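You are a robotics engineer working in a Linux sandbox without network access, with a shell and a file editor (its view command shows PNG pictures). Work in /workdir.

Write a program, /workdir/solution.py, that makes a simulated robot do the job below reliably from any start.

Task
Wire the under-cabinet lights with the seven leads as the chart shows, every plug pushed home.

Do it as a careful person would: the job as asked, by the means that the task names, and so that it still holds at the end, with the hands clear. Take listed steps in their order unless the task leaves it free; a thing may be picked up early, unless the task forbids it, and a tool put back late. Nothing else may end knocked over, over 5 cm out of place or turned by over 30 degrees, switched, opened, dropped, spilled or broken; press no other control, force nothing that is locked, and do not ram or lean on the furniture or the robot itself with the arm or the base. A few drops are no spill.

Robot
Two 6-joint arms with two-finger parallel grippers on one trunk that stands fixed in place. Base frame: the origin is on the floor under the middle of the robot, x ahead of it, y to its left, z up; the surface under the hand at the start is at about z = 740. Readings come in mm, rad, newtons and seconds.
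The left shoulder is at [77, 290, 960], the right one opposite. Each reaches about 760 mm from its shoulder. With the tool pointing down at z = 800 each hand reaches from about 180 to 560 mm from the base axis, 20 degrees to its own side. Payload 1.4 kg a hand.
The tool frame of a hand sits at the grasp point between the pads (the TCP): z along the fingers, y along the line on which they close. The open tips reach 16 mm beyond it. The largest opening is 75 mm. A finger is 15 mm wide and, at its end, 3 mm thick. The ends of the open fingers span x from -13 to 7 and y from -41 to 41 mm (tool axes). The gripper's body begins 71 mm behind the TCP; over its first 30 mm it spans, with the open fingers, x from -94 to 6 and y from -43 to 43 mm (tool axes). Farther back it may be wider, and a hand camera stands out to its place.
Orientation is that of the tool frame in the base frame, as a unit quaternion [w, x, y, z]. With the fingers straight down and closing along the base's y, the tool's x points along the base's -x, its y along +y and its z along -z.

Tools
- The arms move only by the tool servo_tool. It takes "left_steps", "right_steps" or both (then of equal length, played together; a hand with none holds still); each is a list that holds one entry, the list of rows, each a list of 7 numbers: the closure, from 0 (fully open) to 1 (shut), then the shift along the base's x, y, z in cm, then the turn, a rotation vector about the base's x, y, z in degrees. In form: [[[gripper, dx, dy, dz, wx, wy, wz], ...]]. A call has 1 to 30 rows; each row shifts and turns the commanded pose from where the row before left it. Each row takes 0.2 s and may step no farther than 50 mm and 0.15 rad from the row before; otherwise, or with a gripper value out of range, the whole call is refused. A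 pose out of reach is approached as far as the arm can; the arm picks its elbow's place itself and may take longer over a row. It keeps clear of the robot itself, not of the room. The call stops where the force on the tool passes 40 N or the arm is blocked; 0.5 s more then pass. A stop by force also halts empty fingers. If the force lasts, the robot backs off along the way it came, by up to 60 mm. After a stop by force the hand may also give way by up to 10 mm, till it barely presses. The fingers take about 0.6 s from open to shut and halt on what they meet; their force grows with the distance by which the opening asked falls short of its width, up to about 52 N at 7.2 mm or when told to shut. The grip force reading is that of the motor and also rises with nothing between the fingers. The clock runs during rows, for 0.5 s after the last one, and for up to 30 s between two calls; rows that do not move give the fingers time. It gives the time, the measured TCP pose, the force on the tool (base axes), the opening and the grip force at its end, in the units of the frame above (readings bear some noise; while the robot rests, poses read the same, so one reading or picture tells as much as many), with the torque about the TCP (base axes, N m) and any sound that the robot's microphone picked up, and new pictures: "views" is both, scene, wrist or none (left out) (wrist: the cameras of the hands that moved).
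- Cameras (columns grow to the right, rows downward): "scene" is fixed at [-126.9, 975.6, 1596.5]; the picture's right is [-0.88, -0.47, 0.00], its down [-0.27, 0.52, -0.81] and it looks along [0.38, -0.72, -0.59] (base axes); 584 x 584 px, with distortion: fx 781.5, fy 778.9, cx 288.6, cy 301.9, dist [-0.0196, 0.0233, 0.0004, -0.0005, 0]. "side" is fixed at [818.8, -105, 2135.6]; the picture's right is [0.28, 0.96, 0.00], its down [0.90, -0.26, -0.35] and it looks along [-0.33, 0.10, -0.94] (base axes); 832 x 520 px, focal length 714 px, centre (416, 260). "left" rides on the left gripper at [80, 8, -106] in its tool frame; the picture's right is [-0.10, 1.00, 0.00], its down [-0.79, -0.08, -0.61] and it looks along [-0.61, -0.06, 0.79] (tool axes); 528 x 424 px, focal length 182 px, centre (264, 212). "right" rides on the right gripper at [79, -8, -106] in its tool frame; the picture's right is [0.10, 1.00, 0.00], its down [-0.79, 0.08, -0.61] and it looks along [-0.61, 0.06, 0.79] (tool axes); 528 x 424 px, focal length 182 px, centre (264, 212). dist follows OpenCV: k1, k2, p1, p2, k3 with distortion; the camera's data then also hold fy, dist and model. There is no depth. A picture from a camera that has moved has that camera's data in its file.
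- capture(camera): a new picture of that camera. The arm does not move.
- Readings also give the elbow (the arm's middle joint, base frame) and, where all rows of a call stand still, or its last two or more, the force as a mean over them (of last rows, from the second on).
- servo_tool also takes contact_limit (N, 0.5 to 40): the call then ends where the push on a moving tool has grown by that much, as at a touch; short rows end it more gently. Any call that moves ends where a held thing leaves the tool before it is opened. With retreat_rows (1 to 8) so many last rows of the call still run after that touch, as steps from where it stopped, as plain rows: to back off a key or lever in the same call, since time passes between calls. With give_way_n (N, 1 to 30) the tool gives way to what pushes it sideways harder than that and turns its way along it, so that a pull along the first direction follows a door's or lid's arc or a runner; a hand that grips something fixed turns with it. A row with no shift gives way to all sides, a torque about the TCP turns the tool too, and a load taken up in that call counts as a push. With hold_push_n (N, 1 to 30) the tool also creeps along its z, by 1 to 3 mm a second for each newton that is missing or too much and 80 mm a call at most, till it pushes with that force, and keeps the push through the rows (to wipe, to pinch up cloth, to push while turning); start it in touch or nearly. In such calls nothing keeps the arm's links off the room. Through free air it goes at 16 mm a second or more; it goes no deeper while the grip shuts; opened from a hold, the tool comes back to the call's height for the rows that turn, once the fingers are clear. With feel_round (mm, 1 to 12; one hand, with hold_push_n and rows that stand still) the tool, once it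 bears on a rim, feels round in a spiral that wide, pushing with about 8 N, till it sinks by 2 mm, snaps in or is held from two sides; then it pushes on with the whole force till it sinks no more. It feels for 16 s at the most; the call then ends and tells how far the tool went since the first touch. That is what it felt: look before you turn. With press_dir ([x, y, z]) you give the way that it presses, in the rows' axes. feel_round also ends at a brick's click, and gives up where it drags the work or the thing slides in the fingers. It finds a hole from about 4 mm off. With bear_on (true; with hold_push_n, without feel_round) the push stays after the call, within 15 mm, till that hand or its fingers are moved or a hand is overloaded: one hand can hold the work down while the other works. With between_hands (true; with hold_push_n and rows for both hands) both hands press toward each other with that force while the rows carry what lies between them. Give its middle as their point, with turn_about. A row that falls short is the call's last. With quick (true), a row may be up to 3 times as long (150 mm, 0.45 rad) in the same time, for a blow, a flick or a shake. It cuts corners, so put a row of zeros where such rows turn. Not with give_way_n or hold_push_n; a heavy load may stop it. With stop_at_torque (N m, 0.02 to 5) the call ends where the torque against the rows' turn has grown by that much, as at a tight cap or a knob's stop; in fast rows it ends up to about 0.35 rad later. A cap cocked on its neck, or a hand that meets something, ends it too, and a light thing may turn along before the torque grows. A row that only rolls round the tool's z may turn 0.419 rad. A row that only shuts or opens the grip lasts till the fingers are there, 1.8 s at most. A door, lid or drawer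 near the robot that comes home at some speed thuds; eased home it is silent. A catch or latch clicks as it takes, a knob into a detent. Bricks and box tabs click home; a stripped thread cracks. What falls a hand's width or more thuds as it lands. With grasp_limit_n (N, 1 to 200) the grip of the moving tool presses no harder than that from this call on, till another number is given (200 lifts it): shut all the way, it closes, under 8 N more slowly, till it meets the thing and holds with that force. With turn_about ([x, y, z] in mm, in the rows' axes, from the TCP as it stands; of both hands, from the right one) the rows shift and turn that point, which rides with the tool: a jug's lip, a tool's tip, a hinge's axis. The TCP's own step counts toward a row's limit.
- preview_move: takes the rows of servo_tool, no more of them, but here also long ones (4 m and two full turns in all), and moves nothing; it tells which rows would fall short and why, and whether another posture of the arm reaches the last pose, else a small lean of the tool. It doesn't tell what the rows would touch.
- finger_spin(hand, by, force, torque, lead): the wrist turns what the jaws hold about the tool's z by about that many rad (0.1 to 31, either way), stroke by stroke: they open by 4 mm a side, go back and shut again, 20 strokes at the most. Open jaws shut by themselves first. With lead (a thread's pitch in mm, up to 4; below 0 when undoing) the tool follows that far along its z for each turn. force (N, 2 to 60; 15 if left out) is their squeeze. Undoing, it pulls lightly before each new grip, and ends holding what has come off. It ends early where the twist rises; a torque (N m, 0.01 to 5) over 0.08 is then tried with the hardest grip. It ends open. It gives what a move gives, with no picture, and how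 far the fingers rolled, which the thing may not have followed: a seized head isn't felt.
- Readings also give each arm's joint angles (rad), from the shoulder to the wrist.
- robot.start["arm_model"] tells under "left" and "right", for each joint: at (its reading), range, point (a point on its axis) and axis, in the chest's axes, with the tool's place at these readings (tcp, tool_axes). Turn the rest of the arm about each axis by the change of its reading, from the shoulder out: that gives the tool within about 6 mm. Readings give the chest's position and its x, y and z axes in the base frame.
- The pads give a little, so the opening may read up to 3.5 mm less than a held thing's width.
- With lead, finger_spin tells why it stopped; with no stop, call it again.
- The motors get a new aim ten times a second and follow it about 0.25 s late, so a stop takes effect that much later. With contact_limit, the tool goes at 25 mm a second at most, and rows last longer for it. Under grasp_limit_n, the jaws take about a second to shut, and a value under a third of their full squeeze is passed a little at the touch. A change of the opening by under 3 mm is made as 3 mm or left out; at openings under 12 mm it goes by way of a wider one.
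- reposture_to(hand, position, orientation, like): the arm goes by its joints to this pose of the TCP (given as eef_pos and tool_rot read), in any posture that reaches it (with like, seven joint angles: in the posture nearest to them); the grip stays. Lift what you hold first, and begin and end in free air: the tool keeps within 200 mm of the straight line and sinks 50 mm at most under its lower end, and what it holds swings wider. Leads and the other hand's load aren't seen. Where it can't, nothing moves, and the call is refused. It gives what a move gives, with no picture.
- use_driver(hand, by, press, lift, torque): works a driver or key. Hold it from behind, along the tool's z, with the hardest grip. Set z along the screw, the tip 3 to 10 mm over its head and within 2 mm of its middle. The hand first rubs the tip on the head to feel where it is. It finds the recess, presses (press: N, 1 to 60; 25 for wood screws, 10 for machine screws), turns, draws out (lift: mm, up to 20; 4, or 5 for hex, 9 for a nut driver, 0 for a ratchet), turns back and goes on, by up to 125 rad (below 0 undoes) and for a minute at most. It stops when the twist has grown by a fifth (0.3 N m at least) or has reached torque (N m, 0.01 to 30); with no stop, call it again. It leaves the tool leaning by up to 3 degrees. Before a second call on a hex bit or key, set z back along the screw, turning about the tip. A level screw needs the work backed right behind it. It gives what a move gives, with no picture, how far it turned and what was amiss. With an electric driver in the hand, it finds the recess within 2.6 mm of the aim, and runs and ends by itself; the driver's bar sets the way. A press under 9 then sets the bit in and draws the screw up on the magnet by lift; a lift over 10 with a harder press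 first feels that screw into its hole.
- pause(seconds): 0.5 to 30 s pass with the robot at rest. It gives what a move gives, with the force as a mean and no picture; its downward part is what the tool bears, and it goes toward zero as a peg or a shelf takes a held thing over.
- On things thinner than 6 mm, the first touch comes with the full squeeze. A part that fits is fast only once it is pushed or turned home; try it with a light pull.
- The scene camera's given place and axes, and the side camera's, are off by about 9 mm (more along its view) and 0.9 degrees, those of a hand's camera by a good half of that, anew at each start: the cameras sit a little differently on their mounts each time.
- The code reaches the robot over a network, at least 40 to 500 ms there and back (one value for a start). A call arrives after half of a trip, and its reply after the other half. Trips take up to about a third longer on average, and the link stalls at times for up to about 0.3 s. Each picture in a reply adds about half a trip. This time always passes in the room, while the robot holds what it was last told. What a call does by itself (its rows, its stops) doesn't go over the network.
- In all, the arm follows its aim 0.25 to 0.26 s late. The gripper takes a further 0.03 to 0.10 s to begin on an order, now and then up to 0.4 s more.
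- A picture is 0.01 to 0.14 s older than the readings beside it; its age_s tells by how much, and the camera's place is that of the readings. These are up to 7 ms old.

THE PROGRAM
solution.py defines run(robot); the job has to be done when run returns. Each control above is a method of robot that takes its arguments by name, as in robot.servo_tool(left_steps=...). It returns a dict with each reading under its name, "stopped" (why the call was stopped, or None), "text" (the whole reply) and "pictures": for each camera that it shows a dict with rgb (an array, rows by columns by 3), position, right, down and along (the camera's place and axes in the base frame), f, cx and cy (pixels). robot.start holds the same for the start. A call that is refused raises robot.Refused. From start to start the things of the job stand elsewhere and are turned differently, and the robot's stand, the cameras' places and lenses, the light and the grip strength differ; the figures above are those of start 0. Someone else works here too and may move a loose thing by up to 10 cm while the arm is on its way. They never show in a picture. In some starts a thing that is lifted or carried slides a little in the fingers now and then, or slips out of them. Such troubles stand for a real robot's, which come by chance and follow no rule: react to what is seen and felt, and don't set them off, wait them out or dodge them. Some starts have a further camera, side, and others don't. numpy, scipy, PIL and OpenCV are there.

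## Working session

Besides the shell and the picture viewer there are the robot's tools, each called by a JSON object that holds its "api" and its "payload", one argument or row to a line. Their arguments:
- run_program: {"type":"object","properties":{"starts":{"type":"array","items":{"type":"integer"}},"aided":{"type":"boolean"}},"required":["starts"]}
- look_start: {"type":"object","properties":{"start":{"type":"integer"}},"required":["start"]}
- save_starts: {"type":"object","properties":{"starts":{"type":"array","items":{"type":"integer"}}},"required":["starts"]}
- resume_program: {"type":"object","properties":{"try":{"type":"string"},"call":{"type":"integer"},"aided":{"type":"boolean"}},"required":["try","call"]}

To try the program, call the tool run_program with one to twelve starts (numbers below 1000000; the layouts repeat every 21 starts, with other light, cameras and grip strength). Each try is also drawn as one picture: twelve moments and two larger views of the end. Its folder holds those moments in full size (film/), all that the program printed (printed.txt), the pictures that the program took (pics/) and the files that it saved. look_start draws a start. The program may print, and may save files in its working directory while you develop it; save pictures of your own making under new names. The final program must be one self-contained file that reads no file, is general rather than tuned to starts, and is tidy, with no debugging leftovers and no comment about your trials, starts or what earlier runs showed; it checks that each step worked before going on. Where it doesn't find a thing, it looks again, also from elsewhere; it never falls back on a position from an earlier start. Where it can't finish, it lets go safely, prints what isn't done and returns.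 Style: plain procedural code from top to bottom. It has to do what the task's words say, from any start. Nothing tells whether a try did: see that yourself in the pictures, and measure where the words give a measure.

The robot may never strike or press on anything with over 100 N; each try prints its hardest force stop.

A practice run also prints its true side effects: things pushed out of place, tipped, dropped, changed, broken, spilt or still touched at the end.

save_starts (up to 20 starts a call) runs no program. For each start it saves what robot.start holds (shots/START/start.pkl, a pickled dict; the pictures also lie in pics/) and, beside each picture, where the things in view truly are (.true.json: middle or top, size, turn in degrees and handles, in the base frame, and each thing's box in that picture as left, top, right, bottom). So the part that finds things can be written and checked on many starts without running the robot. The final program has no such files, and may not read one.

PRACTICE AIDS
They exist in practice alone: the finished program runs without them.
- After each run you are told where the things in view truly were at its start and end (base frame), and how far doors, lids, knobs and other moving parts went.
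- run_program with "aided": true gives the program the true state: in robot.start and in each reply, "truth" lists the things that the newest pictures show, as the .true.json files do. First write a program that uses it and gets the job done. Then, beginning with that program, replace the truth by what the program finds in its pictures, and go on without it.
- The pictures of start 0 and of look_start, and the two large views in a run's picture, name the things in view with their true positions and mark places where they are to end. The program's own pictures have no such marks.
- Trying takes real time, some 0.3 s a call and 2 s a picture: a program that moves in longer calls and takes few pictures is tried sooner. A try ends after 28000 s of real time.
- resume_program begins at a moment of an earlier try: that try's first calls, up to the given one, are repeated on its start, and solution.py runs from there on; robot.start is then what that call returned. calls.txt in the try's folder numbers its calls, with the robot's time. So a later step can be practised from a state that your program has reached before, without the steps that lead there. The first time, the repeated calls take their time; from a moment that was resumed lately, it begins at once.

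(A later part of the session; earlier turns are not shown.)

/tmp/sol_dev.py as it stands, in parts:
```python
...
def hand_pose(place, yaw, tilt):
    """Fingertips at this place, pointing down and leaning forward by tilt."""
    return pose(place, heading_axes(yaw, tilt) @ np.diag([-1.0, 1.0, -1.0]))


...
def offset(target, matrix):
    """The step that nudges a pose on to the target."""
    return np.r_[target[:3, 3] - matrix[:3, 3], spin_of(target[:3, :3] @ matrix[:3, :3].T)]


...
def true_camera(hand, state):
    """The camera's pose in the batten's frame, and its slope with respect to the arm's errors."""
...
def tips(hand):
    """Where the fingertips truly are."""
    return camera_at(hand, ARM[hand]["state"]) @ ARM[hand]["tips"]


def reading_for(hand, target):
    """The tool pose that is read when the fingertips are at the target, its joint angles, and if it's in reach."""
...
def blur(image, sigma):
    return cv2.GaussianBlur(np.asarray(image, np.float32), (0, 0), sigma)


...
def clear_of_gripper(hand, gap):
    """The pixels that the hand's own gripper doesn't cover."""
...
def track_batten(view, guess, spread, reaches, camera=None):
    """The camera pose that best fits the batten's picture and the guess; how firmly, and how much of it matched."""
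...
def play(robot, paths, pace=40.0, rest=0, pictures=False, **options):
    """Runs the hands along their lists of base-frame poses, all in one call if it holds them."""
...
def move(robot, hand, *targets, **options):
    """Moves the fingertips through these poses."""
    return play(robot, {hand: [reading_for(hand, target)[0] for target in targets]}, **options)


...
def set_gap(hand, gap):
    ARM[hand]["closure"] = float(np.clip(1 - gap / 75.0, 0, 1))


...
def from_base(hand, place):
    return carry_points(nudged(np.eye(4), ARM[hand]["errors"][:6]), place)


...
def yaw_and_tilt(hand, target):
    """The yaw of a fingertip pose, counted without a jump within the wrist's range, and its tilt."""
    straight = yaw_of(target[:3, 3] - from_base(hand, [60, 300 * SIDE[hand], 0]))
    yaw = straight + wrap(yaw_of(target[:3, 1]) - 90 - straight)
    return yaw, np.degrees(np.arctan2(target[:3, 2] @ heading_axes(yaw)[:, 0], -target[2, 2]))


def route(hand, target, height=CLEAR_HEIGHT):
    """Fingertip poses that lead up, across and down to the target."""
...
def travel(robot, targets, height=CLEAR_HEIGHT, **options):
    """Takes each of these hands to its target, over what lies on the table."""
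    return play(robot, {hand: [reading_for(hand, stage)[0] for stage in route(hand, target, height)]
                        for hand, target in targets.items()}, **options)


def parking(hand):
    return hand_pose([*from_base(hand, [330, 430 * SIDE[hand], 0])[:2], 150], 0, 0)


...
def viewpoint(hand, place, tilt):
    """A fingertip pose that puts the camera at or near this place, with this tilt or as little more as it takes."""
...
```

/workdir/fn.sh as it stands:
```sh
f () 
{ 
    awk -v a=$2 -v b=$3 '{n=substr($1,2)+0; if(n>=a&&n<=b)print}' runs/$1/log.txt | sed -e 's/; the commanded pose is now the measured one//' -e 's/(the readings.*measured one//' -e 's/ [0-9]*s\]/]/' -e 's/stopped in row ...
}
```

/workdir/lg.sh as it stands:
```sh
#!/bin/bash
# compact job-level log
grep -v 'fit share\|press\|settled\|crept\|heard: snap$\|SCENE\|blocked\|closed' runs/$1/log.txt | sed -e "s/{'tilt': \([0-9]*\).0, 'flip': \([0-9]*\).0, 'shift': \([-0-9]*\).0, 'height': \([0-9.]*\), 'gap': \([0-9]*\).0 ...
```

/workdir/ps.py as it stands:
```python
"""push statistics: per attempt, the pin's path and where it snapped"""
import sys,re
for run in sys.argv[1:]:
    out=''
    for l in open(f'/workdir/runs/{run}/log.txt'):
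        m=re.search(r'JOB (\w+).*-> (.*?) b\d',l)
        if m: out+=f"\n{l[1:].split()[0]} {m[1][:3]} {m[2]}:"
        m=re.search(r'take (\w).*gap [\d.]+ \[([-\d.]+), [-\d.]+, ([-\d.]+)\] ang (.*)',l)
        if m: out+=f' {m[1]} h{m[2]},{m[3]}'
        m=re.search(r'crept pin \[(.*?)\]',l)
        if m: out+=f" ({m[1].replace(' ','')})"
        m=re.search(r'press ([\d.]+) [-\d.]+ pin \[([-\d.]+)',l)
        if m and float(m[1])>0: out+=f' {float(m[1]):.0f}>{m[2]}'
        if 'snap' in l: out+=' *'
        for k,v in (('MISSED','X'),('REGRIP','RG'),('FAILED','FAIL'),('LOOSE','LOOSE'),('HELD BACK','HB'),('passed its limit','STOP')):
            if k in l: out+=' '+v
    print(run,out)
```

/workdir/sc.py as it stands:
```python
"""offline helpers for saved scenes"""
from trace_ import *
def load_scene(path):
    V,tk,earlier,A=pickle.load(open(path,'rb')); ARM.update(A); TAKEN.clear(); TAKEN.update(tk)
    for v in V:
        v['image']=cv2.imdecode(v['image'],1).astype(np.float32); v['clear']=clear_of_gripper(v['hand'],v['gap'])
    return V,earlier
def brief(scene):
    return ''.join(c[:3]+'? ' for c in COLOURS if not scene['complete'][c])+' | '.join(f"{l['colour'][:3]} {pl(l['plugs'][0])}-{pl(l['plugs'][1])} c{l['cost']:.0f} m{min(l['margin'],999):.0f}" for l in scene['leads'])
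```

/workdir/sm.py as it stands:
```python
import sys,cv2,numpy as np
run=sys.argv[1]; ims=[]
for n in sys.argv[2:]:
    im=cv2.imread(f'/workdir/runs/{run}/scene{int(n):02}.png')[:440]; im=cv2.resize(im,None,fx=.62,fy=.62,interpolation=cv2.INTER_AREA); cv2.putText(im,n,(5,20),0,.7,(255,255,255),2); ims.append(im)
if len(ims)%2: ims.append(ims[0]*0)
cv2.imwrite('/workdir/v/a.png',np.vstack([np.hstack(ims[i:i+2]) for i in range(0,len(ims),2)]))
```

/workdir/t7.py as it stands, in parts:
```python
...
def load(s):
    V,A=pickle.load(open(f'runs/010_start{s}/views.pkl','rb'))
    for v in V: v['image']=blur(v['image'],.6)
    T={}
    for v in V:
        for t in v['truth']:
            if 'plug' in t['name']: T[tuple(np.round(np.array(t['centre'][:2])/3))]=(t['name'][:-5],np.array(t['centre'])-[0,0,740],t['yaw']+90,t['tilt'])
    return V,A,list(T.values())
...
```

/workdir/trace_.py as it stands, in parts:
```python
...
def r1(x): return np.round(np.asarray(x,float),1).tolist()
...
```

```bash
cd /workdir; sed -i 's/SCENE\\|blocked\\|closed/SCENE\\|blocked\\|closed\\|lagging\\|!  taken/; s/s\/ b\[0-9.\]\*\/\//s\/ b[0-9][0-9.]*\/\//' lg.sh; ./lg.sh 023_start23 | tail -n 12; ./lg.sh 023_start25 | tail -n 8; . fn.sh; f 023_start23 20 75 130 | grep 'fit share\|take'; python sm.py 023_start25 13 14 17 22
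```

```text
280 white (-74,-111,7 -15d) -> 3 IN ; r ; OK 
306 white (-56,-58,7 18d) -> hub B ; r ; REGRIP ; OK 
344 white (-129,-134,7 -30d) -> 4 IN lift ; r t35 f0 s-5 h3.0 g21 r2.4 ; land [-165.0, -222.8 45d] ; OK 
370 white (-163,-214,7 59d) -> 3 OUT ; r ; OK 
397 blue (-103,33,6 -4d) -> touch switch lift ; r ; land [-115.0, -27.0 45d] ; REGRIP ; OK 
437 blue (-103,-40,6 36d) -> hub SWITCH ; r ; OK ; noway black (-137,-274,6 6d) -> driver DC lift ; noway black (-129,-334,7 4d) -> driver DC lift ; noway black (-129,-334,7 4d) -> hub DC lift ; noway black (-137,-274,6 6d) -> hub DC lift ; noway black (-137,-275,6 7d) -> driver DC lift ; noway black (-130,-334,7 5d) -> driver DC lift ; noway black (-130,-334,7 5d) -> hub DC lift ; noway black (-137,-275,6 7d) -> hub DC lift 
479 draw_out (-137,-275,6 7d) True ; noway black (-146,-270,7 17d) -> driver DC lift ; noway black (-93,-347,6 4d) -> driver DC lift ; noway black (-93,-347,6 4d) -> hub DC lift ; noway black (-146,-270,7 17d) -> hub DC lift ; noway black (-146,-270,6 17d) -> driver DC lift ; noway black (-93,-347,6 4d) -> driver DC lift ; noway black (-93,-347,6 4d) -> hub DC lift ; noway black (-146,-270,6 17d) -> hub DC lift 
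505 draw_out (-146,-270,6 17d) True ; noway black (-133,-258,7 19d) -> driver DC lift ; noway black (-77,-355,7 3d) -> driver DC lift ; noway black (-77,-355,7 3d) -> hub DC lift ; noway black (-133,-258,7 19d) -> hub DC lift ; noway black (-132,-258,7 19d) -> driver DC lift ; noway black (-77,-354,6 1d) -> driver DC lift ; noway black (-77,-354,6 1d) -> hub DC lift ; noway black (-132,-258,7 19d) -> hub DC lift 
534 draw_out (-132,-258,7 19d) True ; noway black (-152,-271,7 23d) -> driver DC lift ; noway black (-84,-354,6 6d) -> driver DC lift ; noway black (-84,-354,6 6d) -> hub DC lift ; noway black (-152,-271,7 23d) -> hub DC lift ; noway black (-152,-271,8 21d) -> driver DC lift ; noway black (-84,-354,6 6d) -> driver DC lift ; noway black (-84,-354,6 6d) -> hub DC lift ; noway black (-152,-271,8 21d) -> hub DC lift 
558 draw_out (-152,-271,8 21d) True 
567 black (-130,-232,8 31d) -> driver DC lift ; r t40 f0 s-5 h3.0 g21 r3.8 ; land [-115.0, 32.1 -45d] ; REGRIP ; REGRIP ; OK 
627 black (-99,55,6 -34d) -> hub DC ; r t35 f0 s-5 h3.0 g21 r4.0 ; OK 
335 black (-51,-291,6 34d) -> hub DC lift ; r t35 f0 s-5 h3.0 g27 r3.2 ; land [-165.0, 65.0 45d] ; LIFT FAILED ; lay [-51.5, -291.3, 6.5] ypr [34.1, -1.1, -1.6] ; noway black (-60,-298,8 25d) -> hub DC lift ; noway black (-106,-266,8 16d) -> hub DC lift ; noway black (-106,-266,8 16d) -> driver DC lift ; noway black (-60,-298,8 25d) -> driver DC lift ; noway black (-59,-298,9 26d) -> hub DC lift ; noway black (-106,-266,7 18d) -> hub DC lift ; noway black (-106,-266,7 18d) -> driver DC lift ; noway black (-59,-298,9 26d) -> driver DC lift 
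371 draw_out (-59,-298,9 26d) True 
378 black (-112,-315,8 97d) -> hub DC lift ; r t35 f0 s-3 h6.5 g21 r3.5 gap 20.9 FAILED ; noway black (-115,-327,10 29d) -> hub DC lift ; noway black (-110,-305,8 13d) -> hub DC lift ; noway black (-110,-305,8 13d) -> driver DC lift ; noway black (-115,-327,10 29d) -> driver DC lift ; noway black (-115,-326,9 28d) -> hub DC lift ; noway black (-110,-305,8 13d) -> hub DC lift ; noway black (-110,-305,8 13d) -> driver DC lift ; noway black (-115,-326,9 28d) -> driver DC lift 
411 draw_out (-115,-326,9 28d) True ; noway black (-89,-341,8 8d) -> hub DC lift ; noway black (-89,-341,8 8d) -> hub DC lift ; noway black (-89,-341,8 8d) -> driver DC lift ; noway black (-89,-341,8 8d) -> driver DC lift ; noway black (-89,-341,7 8d) -> hub DC lift ; noway black (-89,-341,7 8d) -> driver DC lift ; noway black (-116,-329,9 41d) -> hub DC lift ; noway black (-116,-329,9 41d) -> driver DC lift 
435 draw_out (-89,-341,7 8d) True 
442 black (-124,-327,8 -32d) -> hub DC lift ; r t35 f0 s-3 h3.0 g21 r0.2 ; land [-165.0, 65.0 45d] ; ! stopped in row 13 (right hand): the force on the tool passed its limit at 49 N (the readings are fro ; LIFT FAILED ; lay [-124.2, -327.4, 7.5] ypr [-32.4, -2.4, -0.2] ; noway black (-129,-336,8 -24d) -> hub DC lift ; noway black (-108,-286,8 32d) -> hub DC lift ; noway black (-108,-286,8 32d) -> driver DC lift ; noway black (-129,-336,8 -24d) -> driver DC lift ; noway black (-129,-336,8 -25d) -> hub DC lift ; noway black (-108,-287,8 36d) -> hub DC lift ; noway black (-108,-287,8 36d) -> driver DC lift ; noway black (-129,-336,8 -25d) -> driver DC lift 
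477 draw_out (-129,-336,8 -25d) True ; noway black (-129,-337,7 -23d) -> hub DC lift ; noway black (-108,-287,9 34d) -> hub DC lift ; noway black (-108,-287,9 34d) -> driver DC lift ; noway black (-129,-337,7 -23d) -> driver DC lift ; noway black (-129,-336,8 -24d) -> hub DC lift ; noway black (-108,-287,9 33d) -> hub DC lift ; noway black (-108,-287,9 33d) -> driver DC lift ; noway black (-129,-336,8 -24d) -> driver DC lift 
494 draw_out (-129,-336,8 -24d) True ; noway black (-129,-336,8 -24d) -> hub DC lift ; noway black (-108,-287,8 31d) -> hub DC lift ; noway black (-108,-287,8 31d) -> driver DC lift ; noway black (-129,-336,8 -24d) -> driver DC lift 
[20]   !  taken
[23]   !  taken
[23]     fit share 0.73 moved [1.0, 2.2, 0.3, -1.3, -0.1, -1.2] [-85.2, -415.3, 7.5] ypr [5.9, 0.3, -1.6] 
[27]   take right {'tilt': 35.0, 'flip': 0.0, 'shift': -5.0, 'height': 3.0, 'gap': 27.0, 'room': 4.0, 'worth': 4.0} [-6.3, -0.0, 0
[30]   !  taken
[30]     fit share 0.33 moved [1.9, 0.0, 1.9, -0.0, -0.5, 0.0] [-82.5, -367.8, 70.5] ypr [0.2, -24.1, -0.0] 
[33]   !  taken
[42]   !  taken
[42]     fit share 0.36 moved [0.5, -0.0, 0.3, -0.0, 0.7, 0.0] [-84.4, -366.4, 68.2] ypr [0.2, -25.6, 0.3] 
[52]   !  taken
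[52]     fit share 0.36 moved [0.0, -0.0, 0.1, -0.0, -0.1, 0.1] [-85.5, -367.4, 67.1] ypr [-0.1, -24.9, -0.0] 
[55]   !  taken
[64]   !  taken
[64]     fit share 0.50 moved [-0.0, -0.0, -0.1, 0.0, 0.5, 0.0] [-87.2, -366.2, 68.6] ypr [0.2, -25.3, -0.0] 
[67]   !  taken
[74]     fit share 0.40 moved [0.1, 0.0, -0.1, -0.0, 0.6, 0.0] [-87.7, -367.4, 68.0] ypr [-0.1, -25.7, 0.1] 
```

View /workdir/v/a.png

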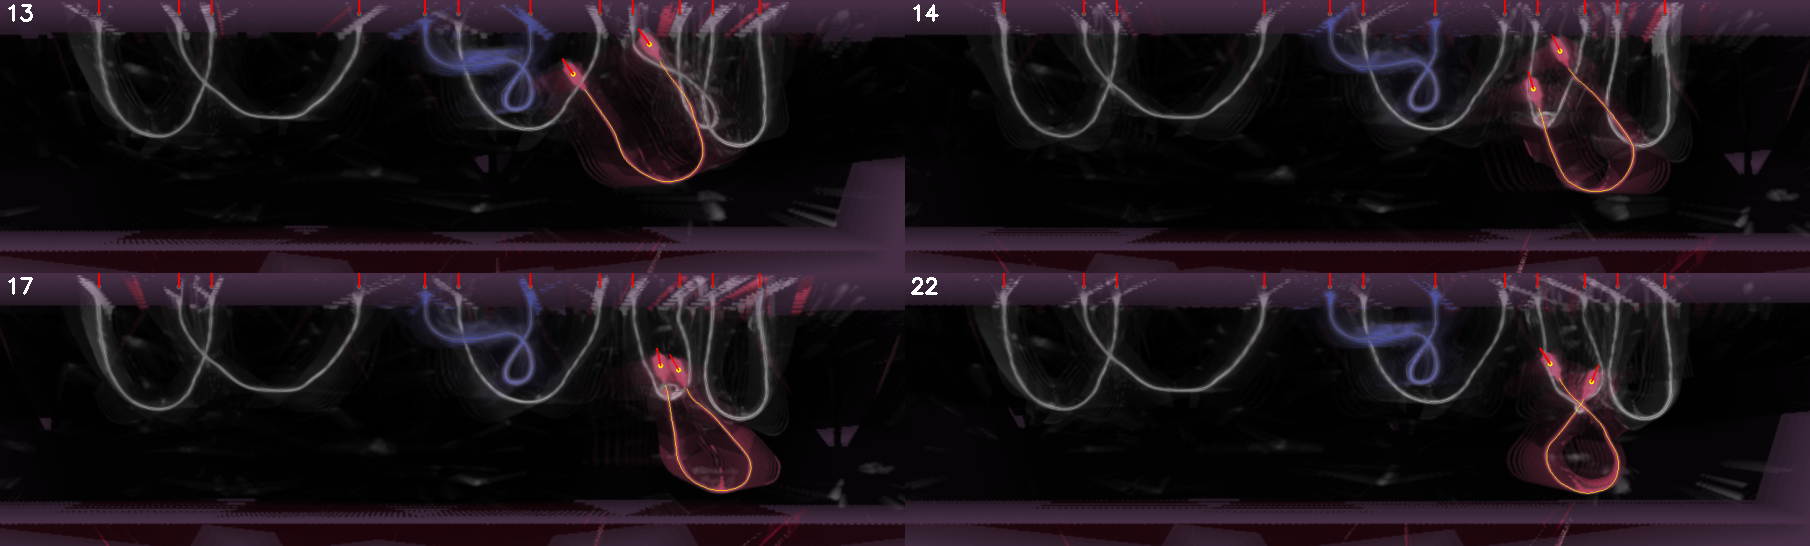

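```bash
cd /workdir; python - <<'E'
from sc import *
for n in (547,564,576):
    a=pickle.load(open(f'runs/023_start22/state{n}.pkl','rb'))[0]; ARM.update(a)
    for h in HANDS: print(n,h,ARM[h]['angles'],'tips',tips(h)[:3,3],r1(yaw_and_tilt(h,tips(h))),'lag',offset(ARM[h]['aim'],ARM[h]['tool']))
a=pickle.load(open(f'runs/023_start22/state564.pkl','rb'))[0]; ARM.update(a)
middle = from_base("left", [400, 0, 740])[1]
for h,y in (('left',440),('right',middle-10)):
    for st in route(h,viewpoint(h,np.array([-125,y,220.]),-10)):
        t,q,ok=reading_for(h,st); print(h,st[:3,3],r1(yaw_and_tilt(h,st)),q,ok)
E
sed -n '561,570p' runs/023_start22/calls.txt; ./lg.sh 023_start25 | head -14
```

```text
547 left [-0.38  0.33  1.73  1.07  1.57 -0.33] tips [-221.91  426.75  154.42] [1.0, 2.1] lag [-7.7  -4.55 -4.3  -0.02  0.04 -0.02]
547 right [0.12 0.11 2.43 0.   1.7  0.09] tips [-163.06 -283.44   79.93] [-5.0, 35.7] lag [-1.12  0.09 -5.14 -0.    0.01 -0.01]
564 left [-0.39  0.33  1.74  1.06  1.57 -0.33] tips [-223.18  429.11  153.77] [1.3, 2.2] lag [-6.33 -6.61 -3.64 -0.02  0.04 -0.02]
564 right [ 0.87  1.3   0.32  1.55  1.53 -1.9 ] tips [-127.24   71.1    83.92] [155.2, 1.6] lag [-2.22 -2.66 -7.16 -0.01  0.   -0.  ]
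576 left [-1.18  0.18  1.51  0.95  0.76 -0.84] tips [-260.66  629.15  296.74] [4.1, 52.5] lag [ 112.18 -550.37 -262.84    0.11    0.32   -0.61]
576 right [ 0.77  0.71  1.4   1.11  1.51 -1.59] tips [-176.3   -50.13   89.54] [131.8, 2.2] lag [ -36.64 -395.26   59.56   -0.11   -0.05   -2.29]
left [-129.25  428.51  137.4 ] [0.6, 6.1] [-0.32  0.62  1.35  1.09  1.53 -0.28] True
left [-35.33 427.9  121.03] [0.0, 10.0] [-0.27  1.01  0.72  1.27  1.52 -0.23] True
right [-123.08   39.6    88.44] [116.4, 1.2] [ 0.82  1.31  0.55  1.5   1.52 -1.27] False
right [-118.93    8.1    92.96] [77.6, 0.8] [ 0.74  1.34  0.55  1.5   1.53 -0.68] False
right [-114.78  -23.39   97.47] [38.8, 0.4] [ 0.63  1.3   0.55  1.5   1.54 -0.11] False
right [-110.63  -54.89  101.99] [0.0, 0.0] [0.52 1.1  0.65 1.4  1.56 0.45] True
561 1267.5 s servo_tool
562 1269.2 s servo_tool
563 1270.6 s servo_tool
564 1272.0 s servo_tool
565 1273.3 s servo_tool
566 1275.3 s servo_tool
567 1277.2 s servo_tool
568 1279.7 s servo_tool
569 1281.4 s servo_tool
570 1283.5 s servo_tool

12 white (-112,-378,7 2d) -> 4 OUT ; r ; REGRIP ; OK 
47 white (-99,-445,7 -38d) -> 5 IN ; r ; OK 
71 white (-156,288,8 -6d) -> 2 OUT ; l t35 f0 s-5 h6.5 g27 r3.2 ; OK 
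95 white (-138,346,8 45d) -> 1 IN ; l ; OK 
119 white (-166,-127,7 13d) -> 3 OUT ; r t35 f0 s-5 h6.5 g27 r2.5 ; OK 
144 white (-147,-184,8 69d) -> 4 IN ; r ; REGRIP ; OK 
179 white (-61,172,7 -27d) -> hub A lift ; l ; land [-115.0, 135.0 45d] ; OK 
207 white (-136,145,8 47d) -> 2 IN ; l ; OK 
234 white (-64,-107,7 5d) -> 3 IN ; r ; OK 
261 white (-68,-55,7 49d) -> hub B ; r ; OK 
287 blue (-138,81,7 14d) -> hub SWITCH ; r ; OK 
311 blue (-84,30,7 81d) -> touch switch ; r ; OK 
335 black (-51,-291,6 34d) -> hub DC lift ; r t35 f0 s-5 h3.0 g27 r3.2 ; land [-165.0, 65.0 45d] ; LIFT FAILED ; lay [-51.5, -291.3, 6.5] ypr [34.1, -1.1, -1.6] ; noway black (-60,-298,8 25d) -> hub DC lift ; noway black (-106,-266,8 16d) -> hub DC lift ; noway black (-106,-266,8 16d) -> driver DC lift ; noway black (-60,-298,8 25d) -> driver DC lift ; noway black (-59,-298,9 26d) -> hub DC lift ; noway black (-106,-266,7 18d) -> hub DC lift ; noway black (-106,-266,7 18d) -> driver DC lift ; noway black (-59,-298,9 26d) -> driver DC lift 
```

```bash
cd /workdir; cat > solution.py <<'E'
import sys; sys.path.insert(0,'/workdir')
import trace_ as T
from trace_ import *
def show(tag,r):
    print(tag,r['t'],r['stopped'],[(h,r1(offset(ARM[h]['aim'],ARM[h]['tool'])*[1,1,1,57,57,57])) for h in HANDS],ARM['right']['angles'])
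    print('    ',[l for l in r['text'].split('\n') if not re.match(r'(left|right|chest)[ _][a-z_ ]*:|t:',l)],[k for k in r if not k.startswith(('left','right','chest'))])
import re
def run(robot):
    a,tk,nd,leads=pickle.load(open('/workdir/runs/023_start22/state5.pkl','rb')); ARM.update(a)
    set_gap('right',26)
    show(0,travel(robot,{'right':hand_pose([-206,-299,70],32,0),'left':parking('left')}))
    show(1,travel(robot,{'right':hand_pose([-160,77,40],155,0)},60,pace=25))
    show(2,move(robot,'right',hand_pose([-135,65,30],155,0)))
    show(3,move(robot,'right',hand_pose([-135,65,82],155,0)))
    middle = from_base("left", [400, 0, 740])[1]
    show(4,travel(robot,{'left':viewpoint('left',np.array([-125,440,220.]),-10),'right':viewpoint('right',np.array([-125,middle-10,220.]),-10)},rest=1))
    show(5,play(robot,{h:[ARM[h]['aim']] for h in HANDS}))
    show(6,travel(robot,{h:parking(h) for h in HANDS}))
E
```

```text
(no output)
```

{"api": "resume_program", "payload": {
  "try": "023_start22",
  "call": 5
}}

```text
start 22: the program ran to its end; ended at 31 s after 7 calls; force stops 0; side effects: none; picture: runs/024_start22/film.png
truly, at the start (base frame, mm): white lead middle [305.0, 324.0, 743.0]; white plug middle [407.0, 348.0, 747.0], turned -93.0 degrees; white plug middle [403.0, 288.0, 747.0], turned -93.0 degrees; white lead middle [282.0, 95.0, 743.0]; white plug middle [375.0, 146.0, 747.0], turned -78.0 degrees; white plug middle [387.0, 87.0, 747.0], turned -78.0 degrees; blue lead middle [405.0, 94.0, 745.0]; blue plug middle [515.0, 110.0, 747.0], turned -101.0 degrees; blue plug middle [504.0, 50.0, 747.0], turned -101.0 degrees; white lead middle [391.0, 9.0, 743.0]; white plug middle [494.0, -8.0, 747.0], turned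 -116.0 degrees; white plug middle [468.0, -62.0, 747.0], turned -116.0 degrees; white lead middle [397.0, -192.0, 743.0]; white plug middle [500.0, -171.0, 747.0], turned -95.0 degrees; white plug middle [495.0, -230.0, 747.0], turned -95.0 degrees; black lead middle [275.0, -215.0, 742.0]
truly, at the end (base frame, mm): white lead middle [305.0, 324.0, 743.0]; white plug middle [407.0, 348.0, 747.0], turned -93.0 degrees; white plug middle [403.0, 288.0, 747.0], turned -93.0 degrees; white lead middle [282.0, 95.0, 743.0]; white plug middle [375.0, 146.0, 747.0], turned -78.0 degrees; white plug middle [387.0, 87.0, 747.0], turned -78.0 degrees; blue lead middle [405.0, 94.0, 745.0]; blue plug middle [515.0, 110.0, 747.0], turned -101.0 degrees; blue plug middle [504.0, 50.0, 747.0], turned -101.0 degrees; white lead middle [391.0, 9.0, 743.0]; white plug middle [494.0, -8.0, 747.0], turned -116.0 degrees; white plug middle [468.0, -62.0, 747.0], turned -116.0 degrees; white lead middle [397.0, -192.0, 743.0]; white plug middle [500.0, -171.0, 747.0], turned -95.0 degrees; white plug middle [495.0, -230.0, 747.0], turned -95.0 degrees; black lead middle [275.0, -215.0, 742.0]
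0 16.3 None [('left', [0.9, 0.3, 0.3, -0.2, 0.0, -0.0]), ('right', [-1.4, -0.9, -2.1, 0.3, 0.4, -0.1])] [ 0.1   0.42  1.96  0.76  1.56 -0.52]
     ["left joints allow a turn about the tool's z of: [1.745, -2.443]", "right joints allow a turn about the tool's z of: [2.618, -1.571]"] ['stopped', 'text', 't', 'pictures', 'arrived']
1 21.0 None [('left', [0.6, 0.4, 0.2, -0.1, 0.1, 0.1]), ('right', [-2.6, 0.8, -1.9, -0.1, -0.1, 0.2])] [ 0.93  1.1   0.87  1.17  1.55 -1.83]
     ["right joints allow a turn about the tool's z of: [0.524, -0.175]"] ['stopped', 'text', 't', 'pictures', 'arrived']
2 22.1 None [('left', [0.6, 0.3, 0.2, -0.1, 0.1, 0.1]), ('right', [-0.7, 0.2, -2.0, -0.1, -0.1, -0.1])] [ 0.88  1.15  0.83  1.18  1.55 -1.89]
     ["right joints allow a turn about the tool's z of: [0.524, 0.0]"] ['stopped', 'text', 't', 'pictures', 'arrived']
3 23.6 None [('left', [0.5, 0.4, 0.2, -0.1, 0.1, 0.1]), ('right', [-0.3, 2.4, 4.4, 0.3, -0.4, 0.0])] [ 0.88  1.12  0.69  1.34  1.55 -1.89]
     ["right joints allow a turn about the tool's z of: [0.349, 0.0]"] ['stopped', 'text', 't', 'pictures', 'arrived']
4 26.7 None [('left', [-0.7, -1.6, -0.4, -0.4, 0.2, 0.2]), ('right', [23.7, -85.7, 18.7, -1.8, 0.9, -102.8])] [ 0.8   1.28  0.35  1.51  1.54 -1.07]
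     ['right hand out of reach, approached as far as the arm can: row 9 (row 9: joint 4 at its end (1 is at the shoulder); short by 5.0 mm and 0.122 rad)', "left joints allow a turn about the tool's z of: [1.745, -2.269]", "right joints allow a turn about the tool's z of: [0.0, -0.873]"] ['stopped', 'text', 't', 'pictures', 'arrived']
5 27.9 None [('left', [-0.7, -1.5, -0.4, -0.4, 0.2, 0.2]), ('right', [23.6, -85.7, 18.7, -1.8, 0.9, -102.9])] [ 0.8   1.28  0.35  1.51  1.54 -1.07]
     ["left joints allow a turn about the tool's z of: [1.745, -2.269]", "right joints allow a turn about the tool's z of: [0.0, -0.873]"] ['stopped', 'text', 't', 'pictures', 'arrived']
6 30.6 None [('left', [-2.6, 0.5, 4.2, -0.1, 0.2, -0.0]), ('right', [-45.5, -414.3, 63.9, -2.6, 0.8, -158.0])] [ 0.79  0.65  1.53  0.98  1.55 -2.05]
     ['right hand out of reach, approached as far as the arm can: row 9 (row 9: joint 6 at its end (1 is at the shoulder); short by 8.0 mm and 0.105 rad)', "left joints allow a turn about the tool's z of: [1.745, -2.443]", "right joints allow a turn about the tool's z of: [4.189, 0.0]"] ['stopped', 'text', 't', 'pictures', 'arrived']
```

```bash
cd /workdir
grep -c taken runs/023_start2*/log.txt; grep doubtful runs/023_start2*/log.txt | cut -c1-90 | head -20; python - <<'E'
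from sc import *
import glob
for f in ['runs/023_start23/state13.pkl','runs/023_start23/state99.pkl','runs/023_start23/state646.pkl']:
    try: a=pickle.load(open(f,'rb'))[0]
    except Exception as e: print(e); continue
    ARM.update(a)
    for h in HANDS: print(h,len(a[h]['sightings']),a[h]['errors'][:3],a[h]['errors'][6:9],np.degrees(a[h]['errors'][12:18]),a[h]['tips'][:3,3])
E
ls runs/023_start23/pics | head -30 | tr '\n' ' '; ls runs/023_start23/state*.pkl | tr '\n' ' ' | sed 's/runs.023_start23.//g'
```

```text
runs/023_start21/log.txt:14
runs/023_start22/log.txt:2
runs/023_start23/log.txt:22
runs/023_start25/log.txt:1
runs/023_start22/log.txt:[658 1480s]   doubtful view right (6, 67)
runs/023_start23/log.txt:[8 15s]   doubtful view right (25, 173)
runs/023_start23/log.txt:[13 23s]   doubtful view right (37, 154)
runs/023_start23/log.txt:[17 29s]   doubtful view right (33, 121)
runs/023_start23/log.txt:[20 32s]   doubtful view right (28, 111)
runs/023_start23/log.txt:[23 42s]   doubtful view right (17, 76)
runs/023_start23/log.txt:[33 53s]   doubtful view right (23, 89)
runs/023_start23/log.txt:[42 64s]   doubtful view right (32, 106)
runs/023_start23/log.txt:[52 77s]   doubtful view right (27, 104)
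runs/023_start23/log.txt:[55 80s]   doubtful view right (18, 86)
runs/023_start23/log.txt:[64 92s]   doubtful view right (34, 106)
runs/023_start23/log.txt:[67 95s]   doubtful view right (20, 79)
runs/023_start23/log.txt:[77 108s]   doubtful view right (28, 82)
runs/023_start23/log.txt:[86 119s]   doubtful view right (34, 107)
runs/023_start23/log.txt:[89 122s]   doubtful view right (26, 86)
[Errno 2] No such file or directory: 'runs/023_start23/state13.pkl'
left 12 [-540.59   97.69 -743.55] [1.24 0.65 3.12] [-0.06  0.08 -0.01  1.42 -1.84 -1.84] [  0.84 -15.36 133.61]
right 8 [-551.02   99.7  -748.95] [-1.1   5.64 11.79] [ 0.22 -0.73  0.27 -1.4   0.38  1.9 ] [ -1.74 -17.27 128.53]
[Errno 2] No such file or directory: 'runs/023_start23/state646.pkl'
000_left.json 000_left.png 000_right.json 000_right.png 000_scene.json 000_scene.png 000_side.json 000_side.png 001_left.json 001_left.png 001_right.json 001_right.png 002_left.json 002_left.png 002_right.json 002_right.png 004_left.json 004_left.png 004_right.json 004_right.png 005_left.json 005_left.png 005_right.json 005_right.png 006_left.json 006_left.png 006_right.json 006_right.png 008_left.json 008_left.png state123.pkl state165.pkl state190.pkl state217.pkl state245.pkl state271.pkl state299.pkl state337.pkl state363.pkl state390.pkl state428.pkl state455.pkl state462.pkl state479.pkl state488.pkl state5.pkl state505.pkl state514.pkl state534.pkl state543.pkl state558.pkl state620.pkl state645.pkl state99.pkl 
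```

```bash
cd /workdir; cat > t17.py <<'E'
from sc import *
import glob,json
def boot_views(run):
    a=pickle.load(open(f'runs/{run}/state5.pkl','rb'))[0]; ARM.update(a); V={}
    for h in HANDS:
        F=sorted(glob.glob(f'runs/{run}/pics/*_{h}.png'))[1:6]; ARM[h].pop('fingers',None)
        V[h]=[{'hand':h,'image':blur(cv2.imread(f)[...,::-1],0.6),'gap':74.9,'state':s[0],'clear':clear_of_gripper(h,75),'camera':s[1]} for f,s in zip(F,a[h]['sightings'])]
    return V
if __name__=='__main__':
  for run in ('023_start23','023_start21','023_start22','023_start25'):
    V=boot_views(run)
    for h in HANDS:
        out=[]
        for v in V[h]:
            c,f,m,t=track_batten(v,v['camera'],np.diag([1.]*3+[.003]*3)**2,(2,)); mod=true_camera(h,v['state'])[0]
            out.append(f'{m}/{t} {np.linalg.norm(offset(c,mod)[:3]):.1f}')
        print(run,h,out)
E
python t17.py; python - <<'E'
import cv2,glob,numpy as np
F=sorted(glob.glob('/workdir/runs/023_start23/pics/*_right.png'))[1:7]
ims=[cv2.imread(f)[:330] for f in F]; cv2.imwrite('/workdir/v/a.png',np.vstack([np.hstack(ims[:3]),np.hstack(ims[3:])]))
E
```

```text
023_start23 left ['138/148 0.6', '82/89 1.4', '74/74 0.5', '131/133 0.6', '37/37 0.2']
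023_start23 right ['104/163 4.3', '87/89 3.8', '102/104 1.1', '119/120 1.0', '92/92 1.6']
023_start21 left ['150/150 0.4', '83/88 1.0', '96/88 0.1', '161/156 0.5', '68/68 0.9']
023_start21 right ['158/157 0.6', '80/85 1.1', '93/87 0.7', '140/139 0.3', '65/65 1.0']
023_start22 left ['155/169 1.3', '87/90 1.7', '82/83 0.2', '154/157 0.3', '44/48 0.9']
023_start22 right ['157/167 1.4', '85/85 1.9', '99/100 0.7', '141/147 0.9', '66/66 0.6']
023_start25 left ['171/195 0.5', '117/125 2.0', '91/95 0.8', '165/174 0.9', '66/75 0.9']
023_start25 right ['175/190 1.1', '88/88 0.7', '101/101 0.6', '161/162 0.6', '93/95 0.8']
```

View /workdir/v/a.png

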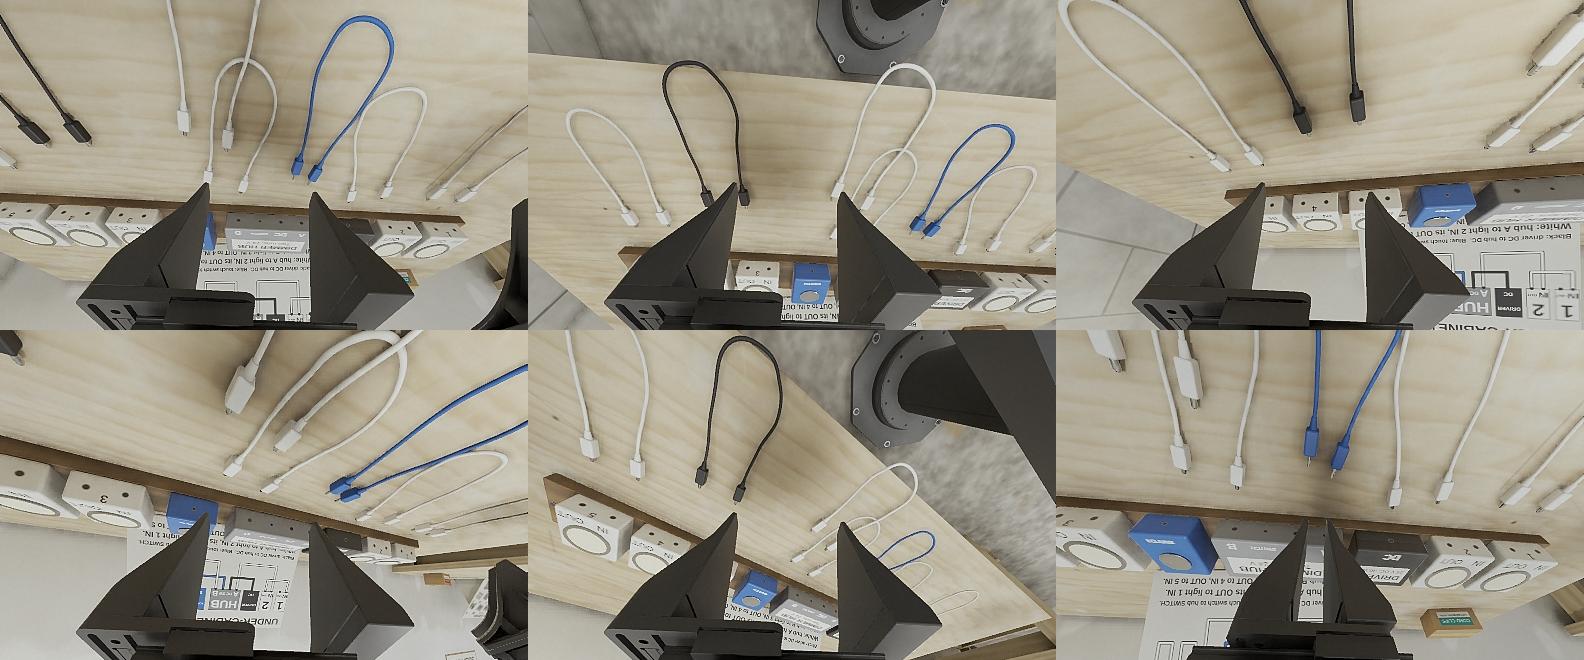

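```bash
cd /workdir; cat > bias.py <<'E'
import sys,re,numpy as np
for run in sys.argv[1:]:
    out={'left':[],'right':[]}; rg=False
    for l in open(f'/workdir/runs/{run}/log.txt'):
        m=re.search(r'take (\w+)',l)
        if m: h=m[1]; rg=False
        if 'REGRIP' in l: rg=True
        m=re.search(r'press 0 0 pin \[(.*?)\]',l)
        if m and not rg: out[h].append('%.1f,%.1f'%tuple(eval(m[1])[1:]))
    for h in out: print(run[4:],h[0],' '.join(out[h]))
E
python bias.py 023_start2{1,2,3,5}; python - <<'E'
import pickle,glob
print({(round(p['f'],1),p['cx'],p['cy'],p['rgb'].shape) for f in glob.glob('/workdir/shots/*/start.pkl') for h,p in pickle.load(open(f,'rb'))['pictures'].items() if h in('left','right')})
E
```

```text
start21 l 0.6,0.7 -0.2,1.2 -0.1,1.4 1.0,0.9 -0.8,-0.2 -0.2,1.6
start21 r 0.6,2.2 -0.5,1.5 0.5,1.9 0.4,1.2 1.4,1.5 3.0,1.4 1.0,1.1 0.9,1.9
start22 l -0.4,0.5 2.9,0.6 1.7,0.2 3.6,0.7 0.4,1.4
start22 r -1.1,-0.3 -1.6,-1.9 -0.4,-1.1 1.0,0.1 1.2,0.9 0.8,1.2 2.2,1.1 1.0,1.4
start23 l -2.1,1.5 1.0,0.5 -1.5,1.5
start23 r 0.1,3.2 -0.4,2.3 -0.3,3.1 0.4,1.6 1.2,1.6 -0.6,1.7 0.1,1.6 -0.0,0.3 -0.4,0.9 -0.3,-3.0 -0.4,-0.4
start25 l -1.0,1.2 -0.5,1.6 0.1,1.8 -0.7,1.8
start25 r -2.0,0.2 -1.3,1.0 -1.0,2.3 -0.6,1.0 0.4,1.5 1.0,1.0 0.1,0.7 -0.3,0.6
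{(181.8, 264.0, 212.0, (424, 528, 3))}
```

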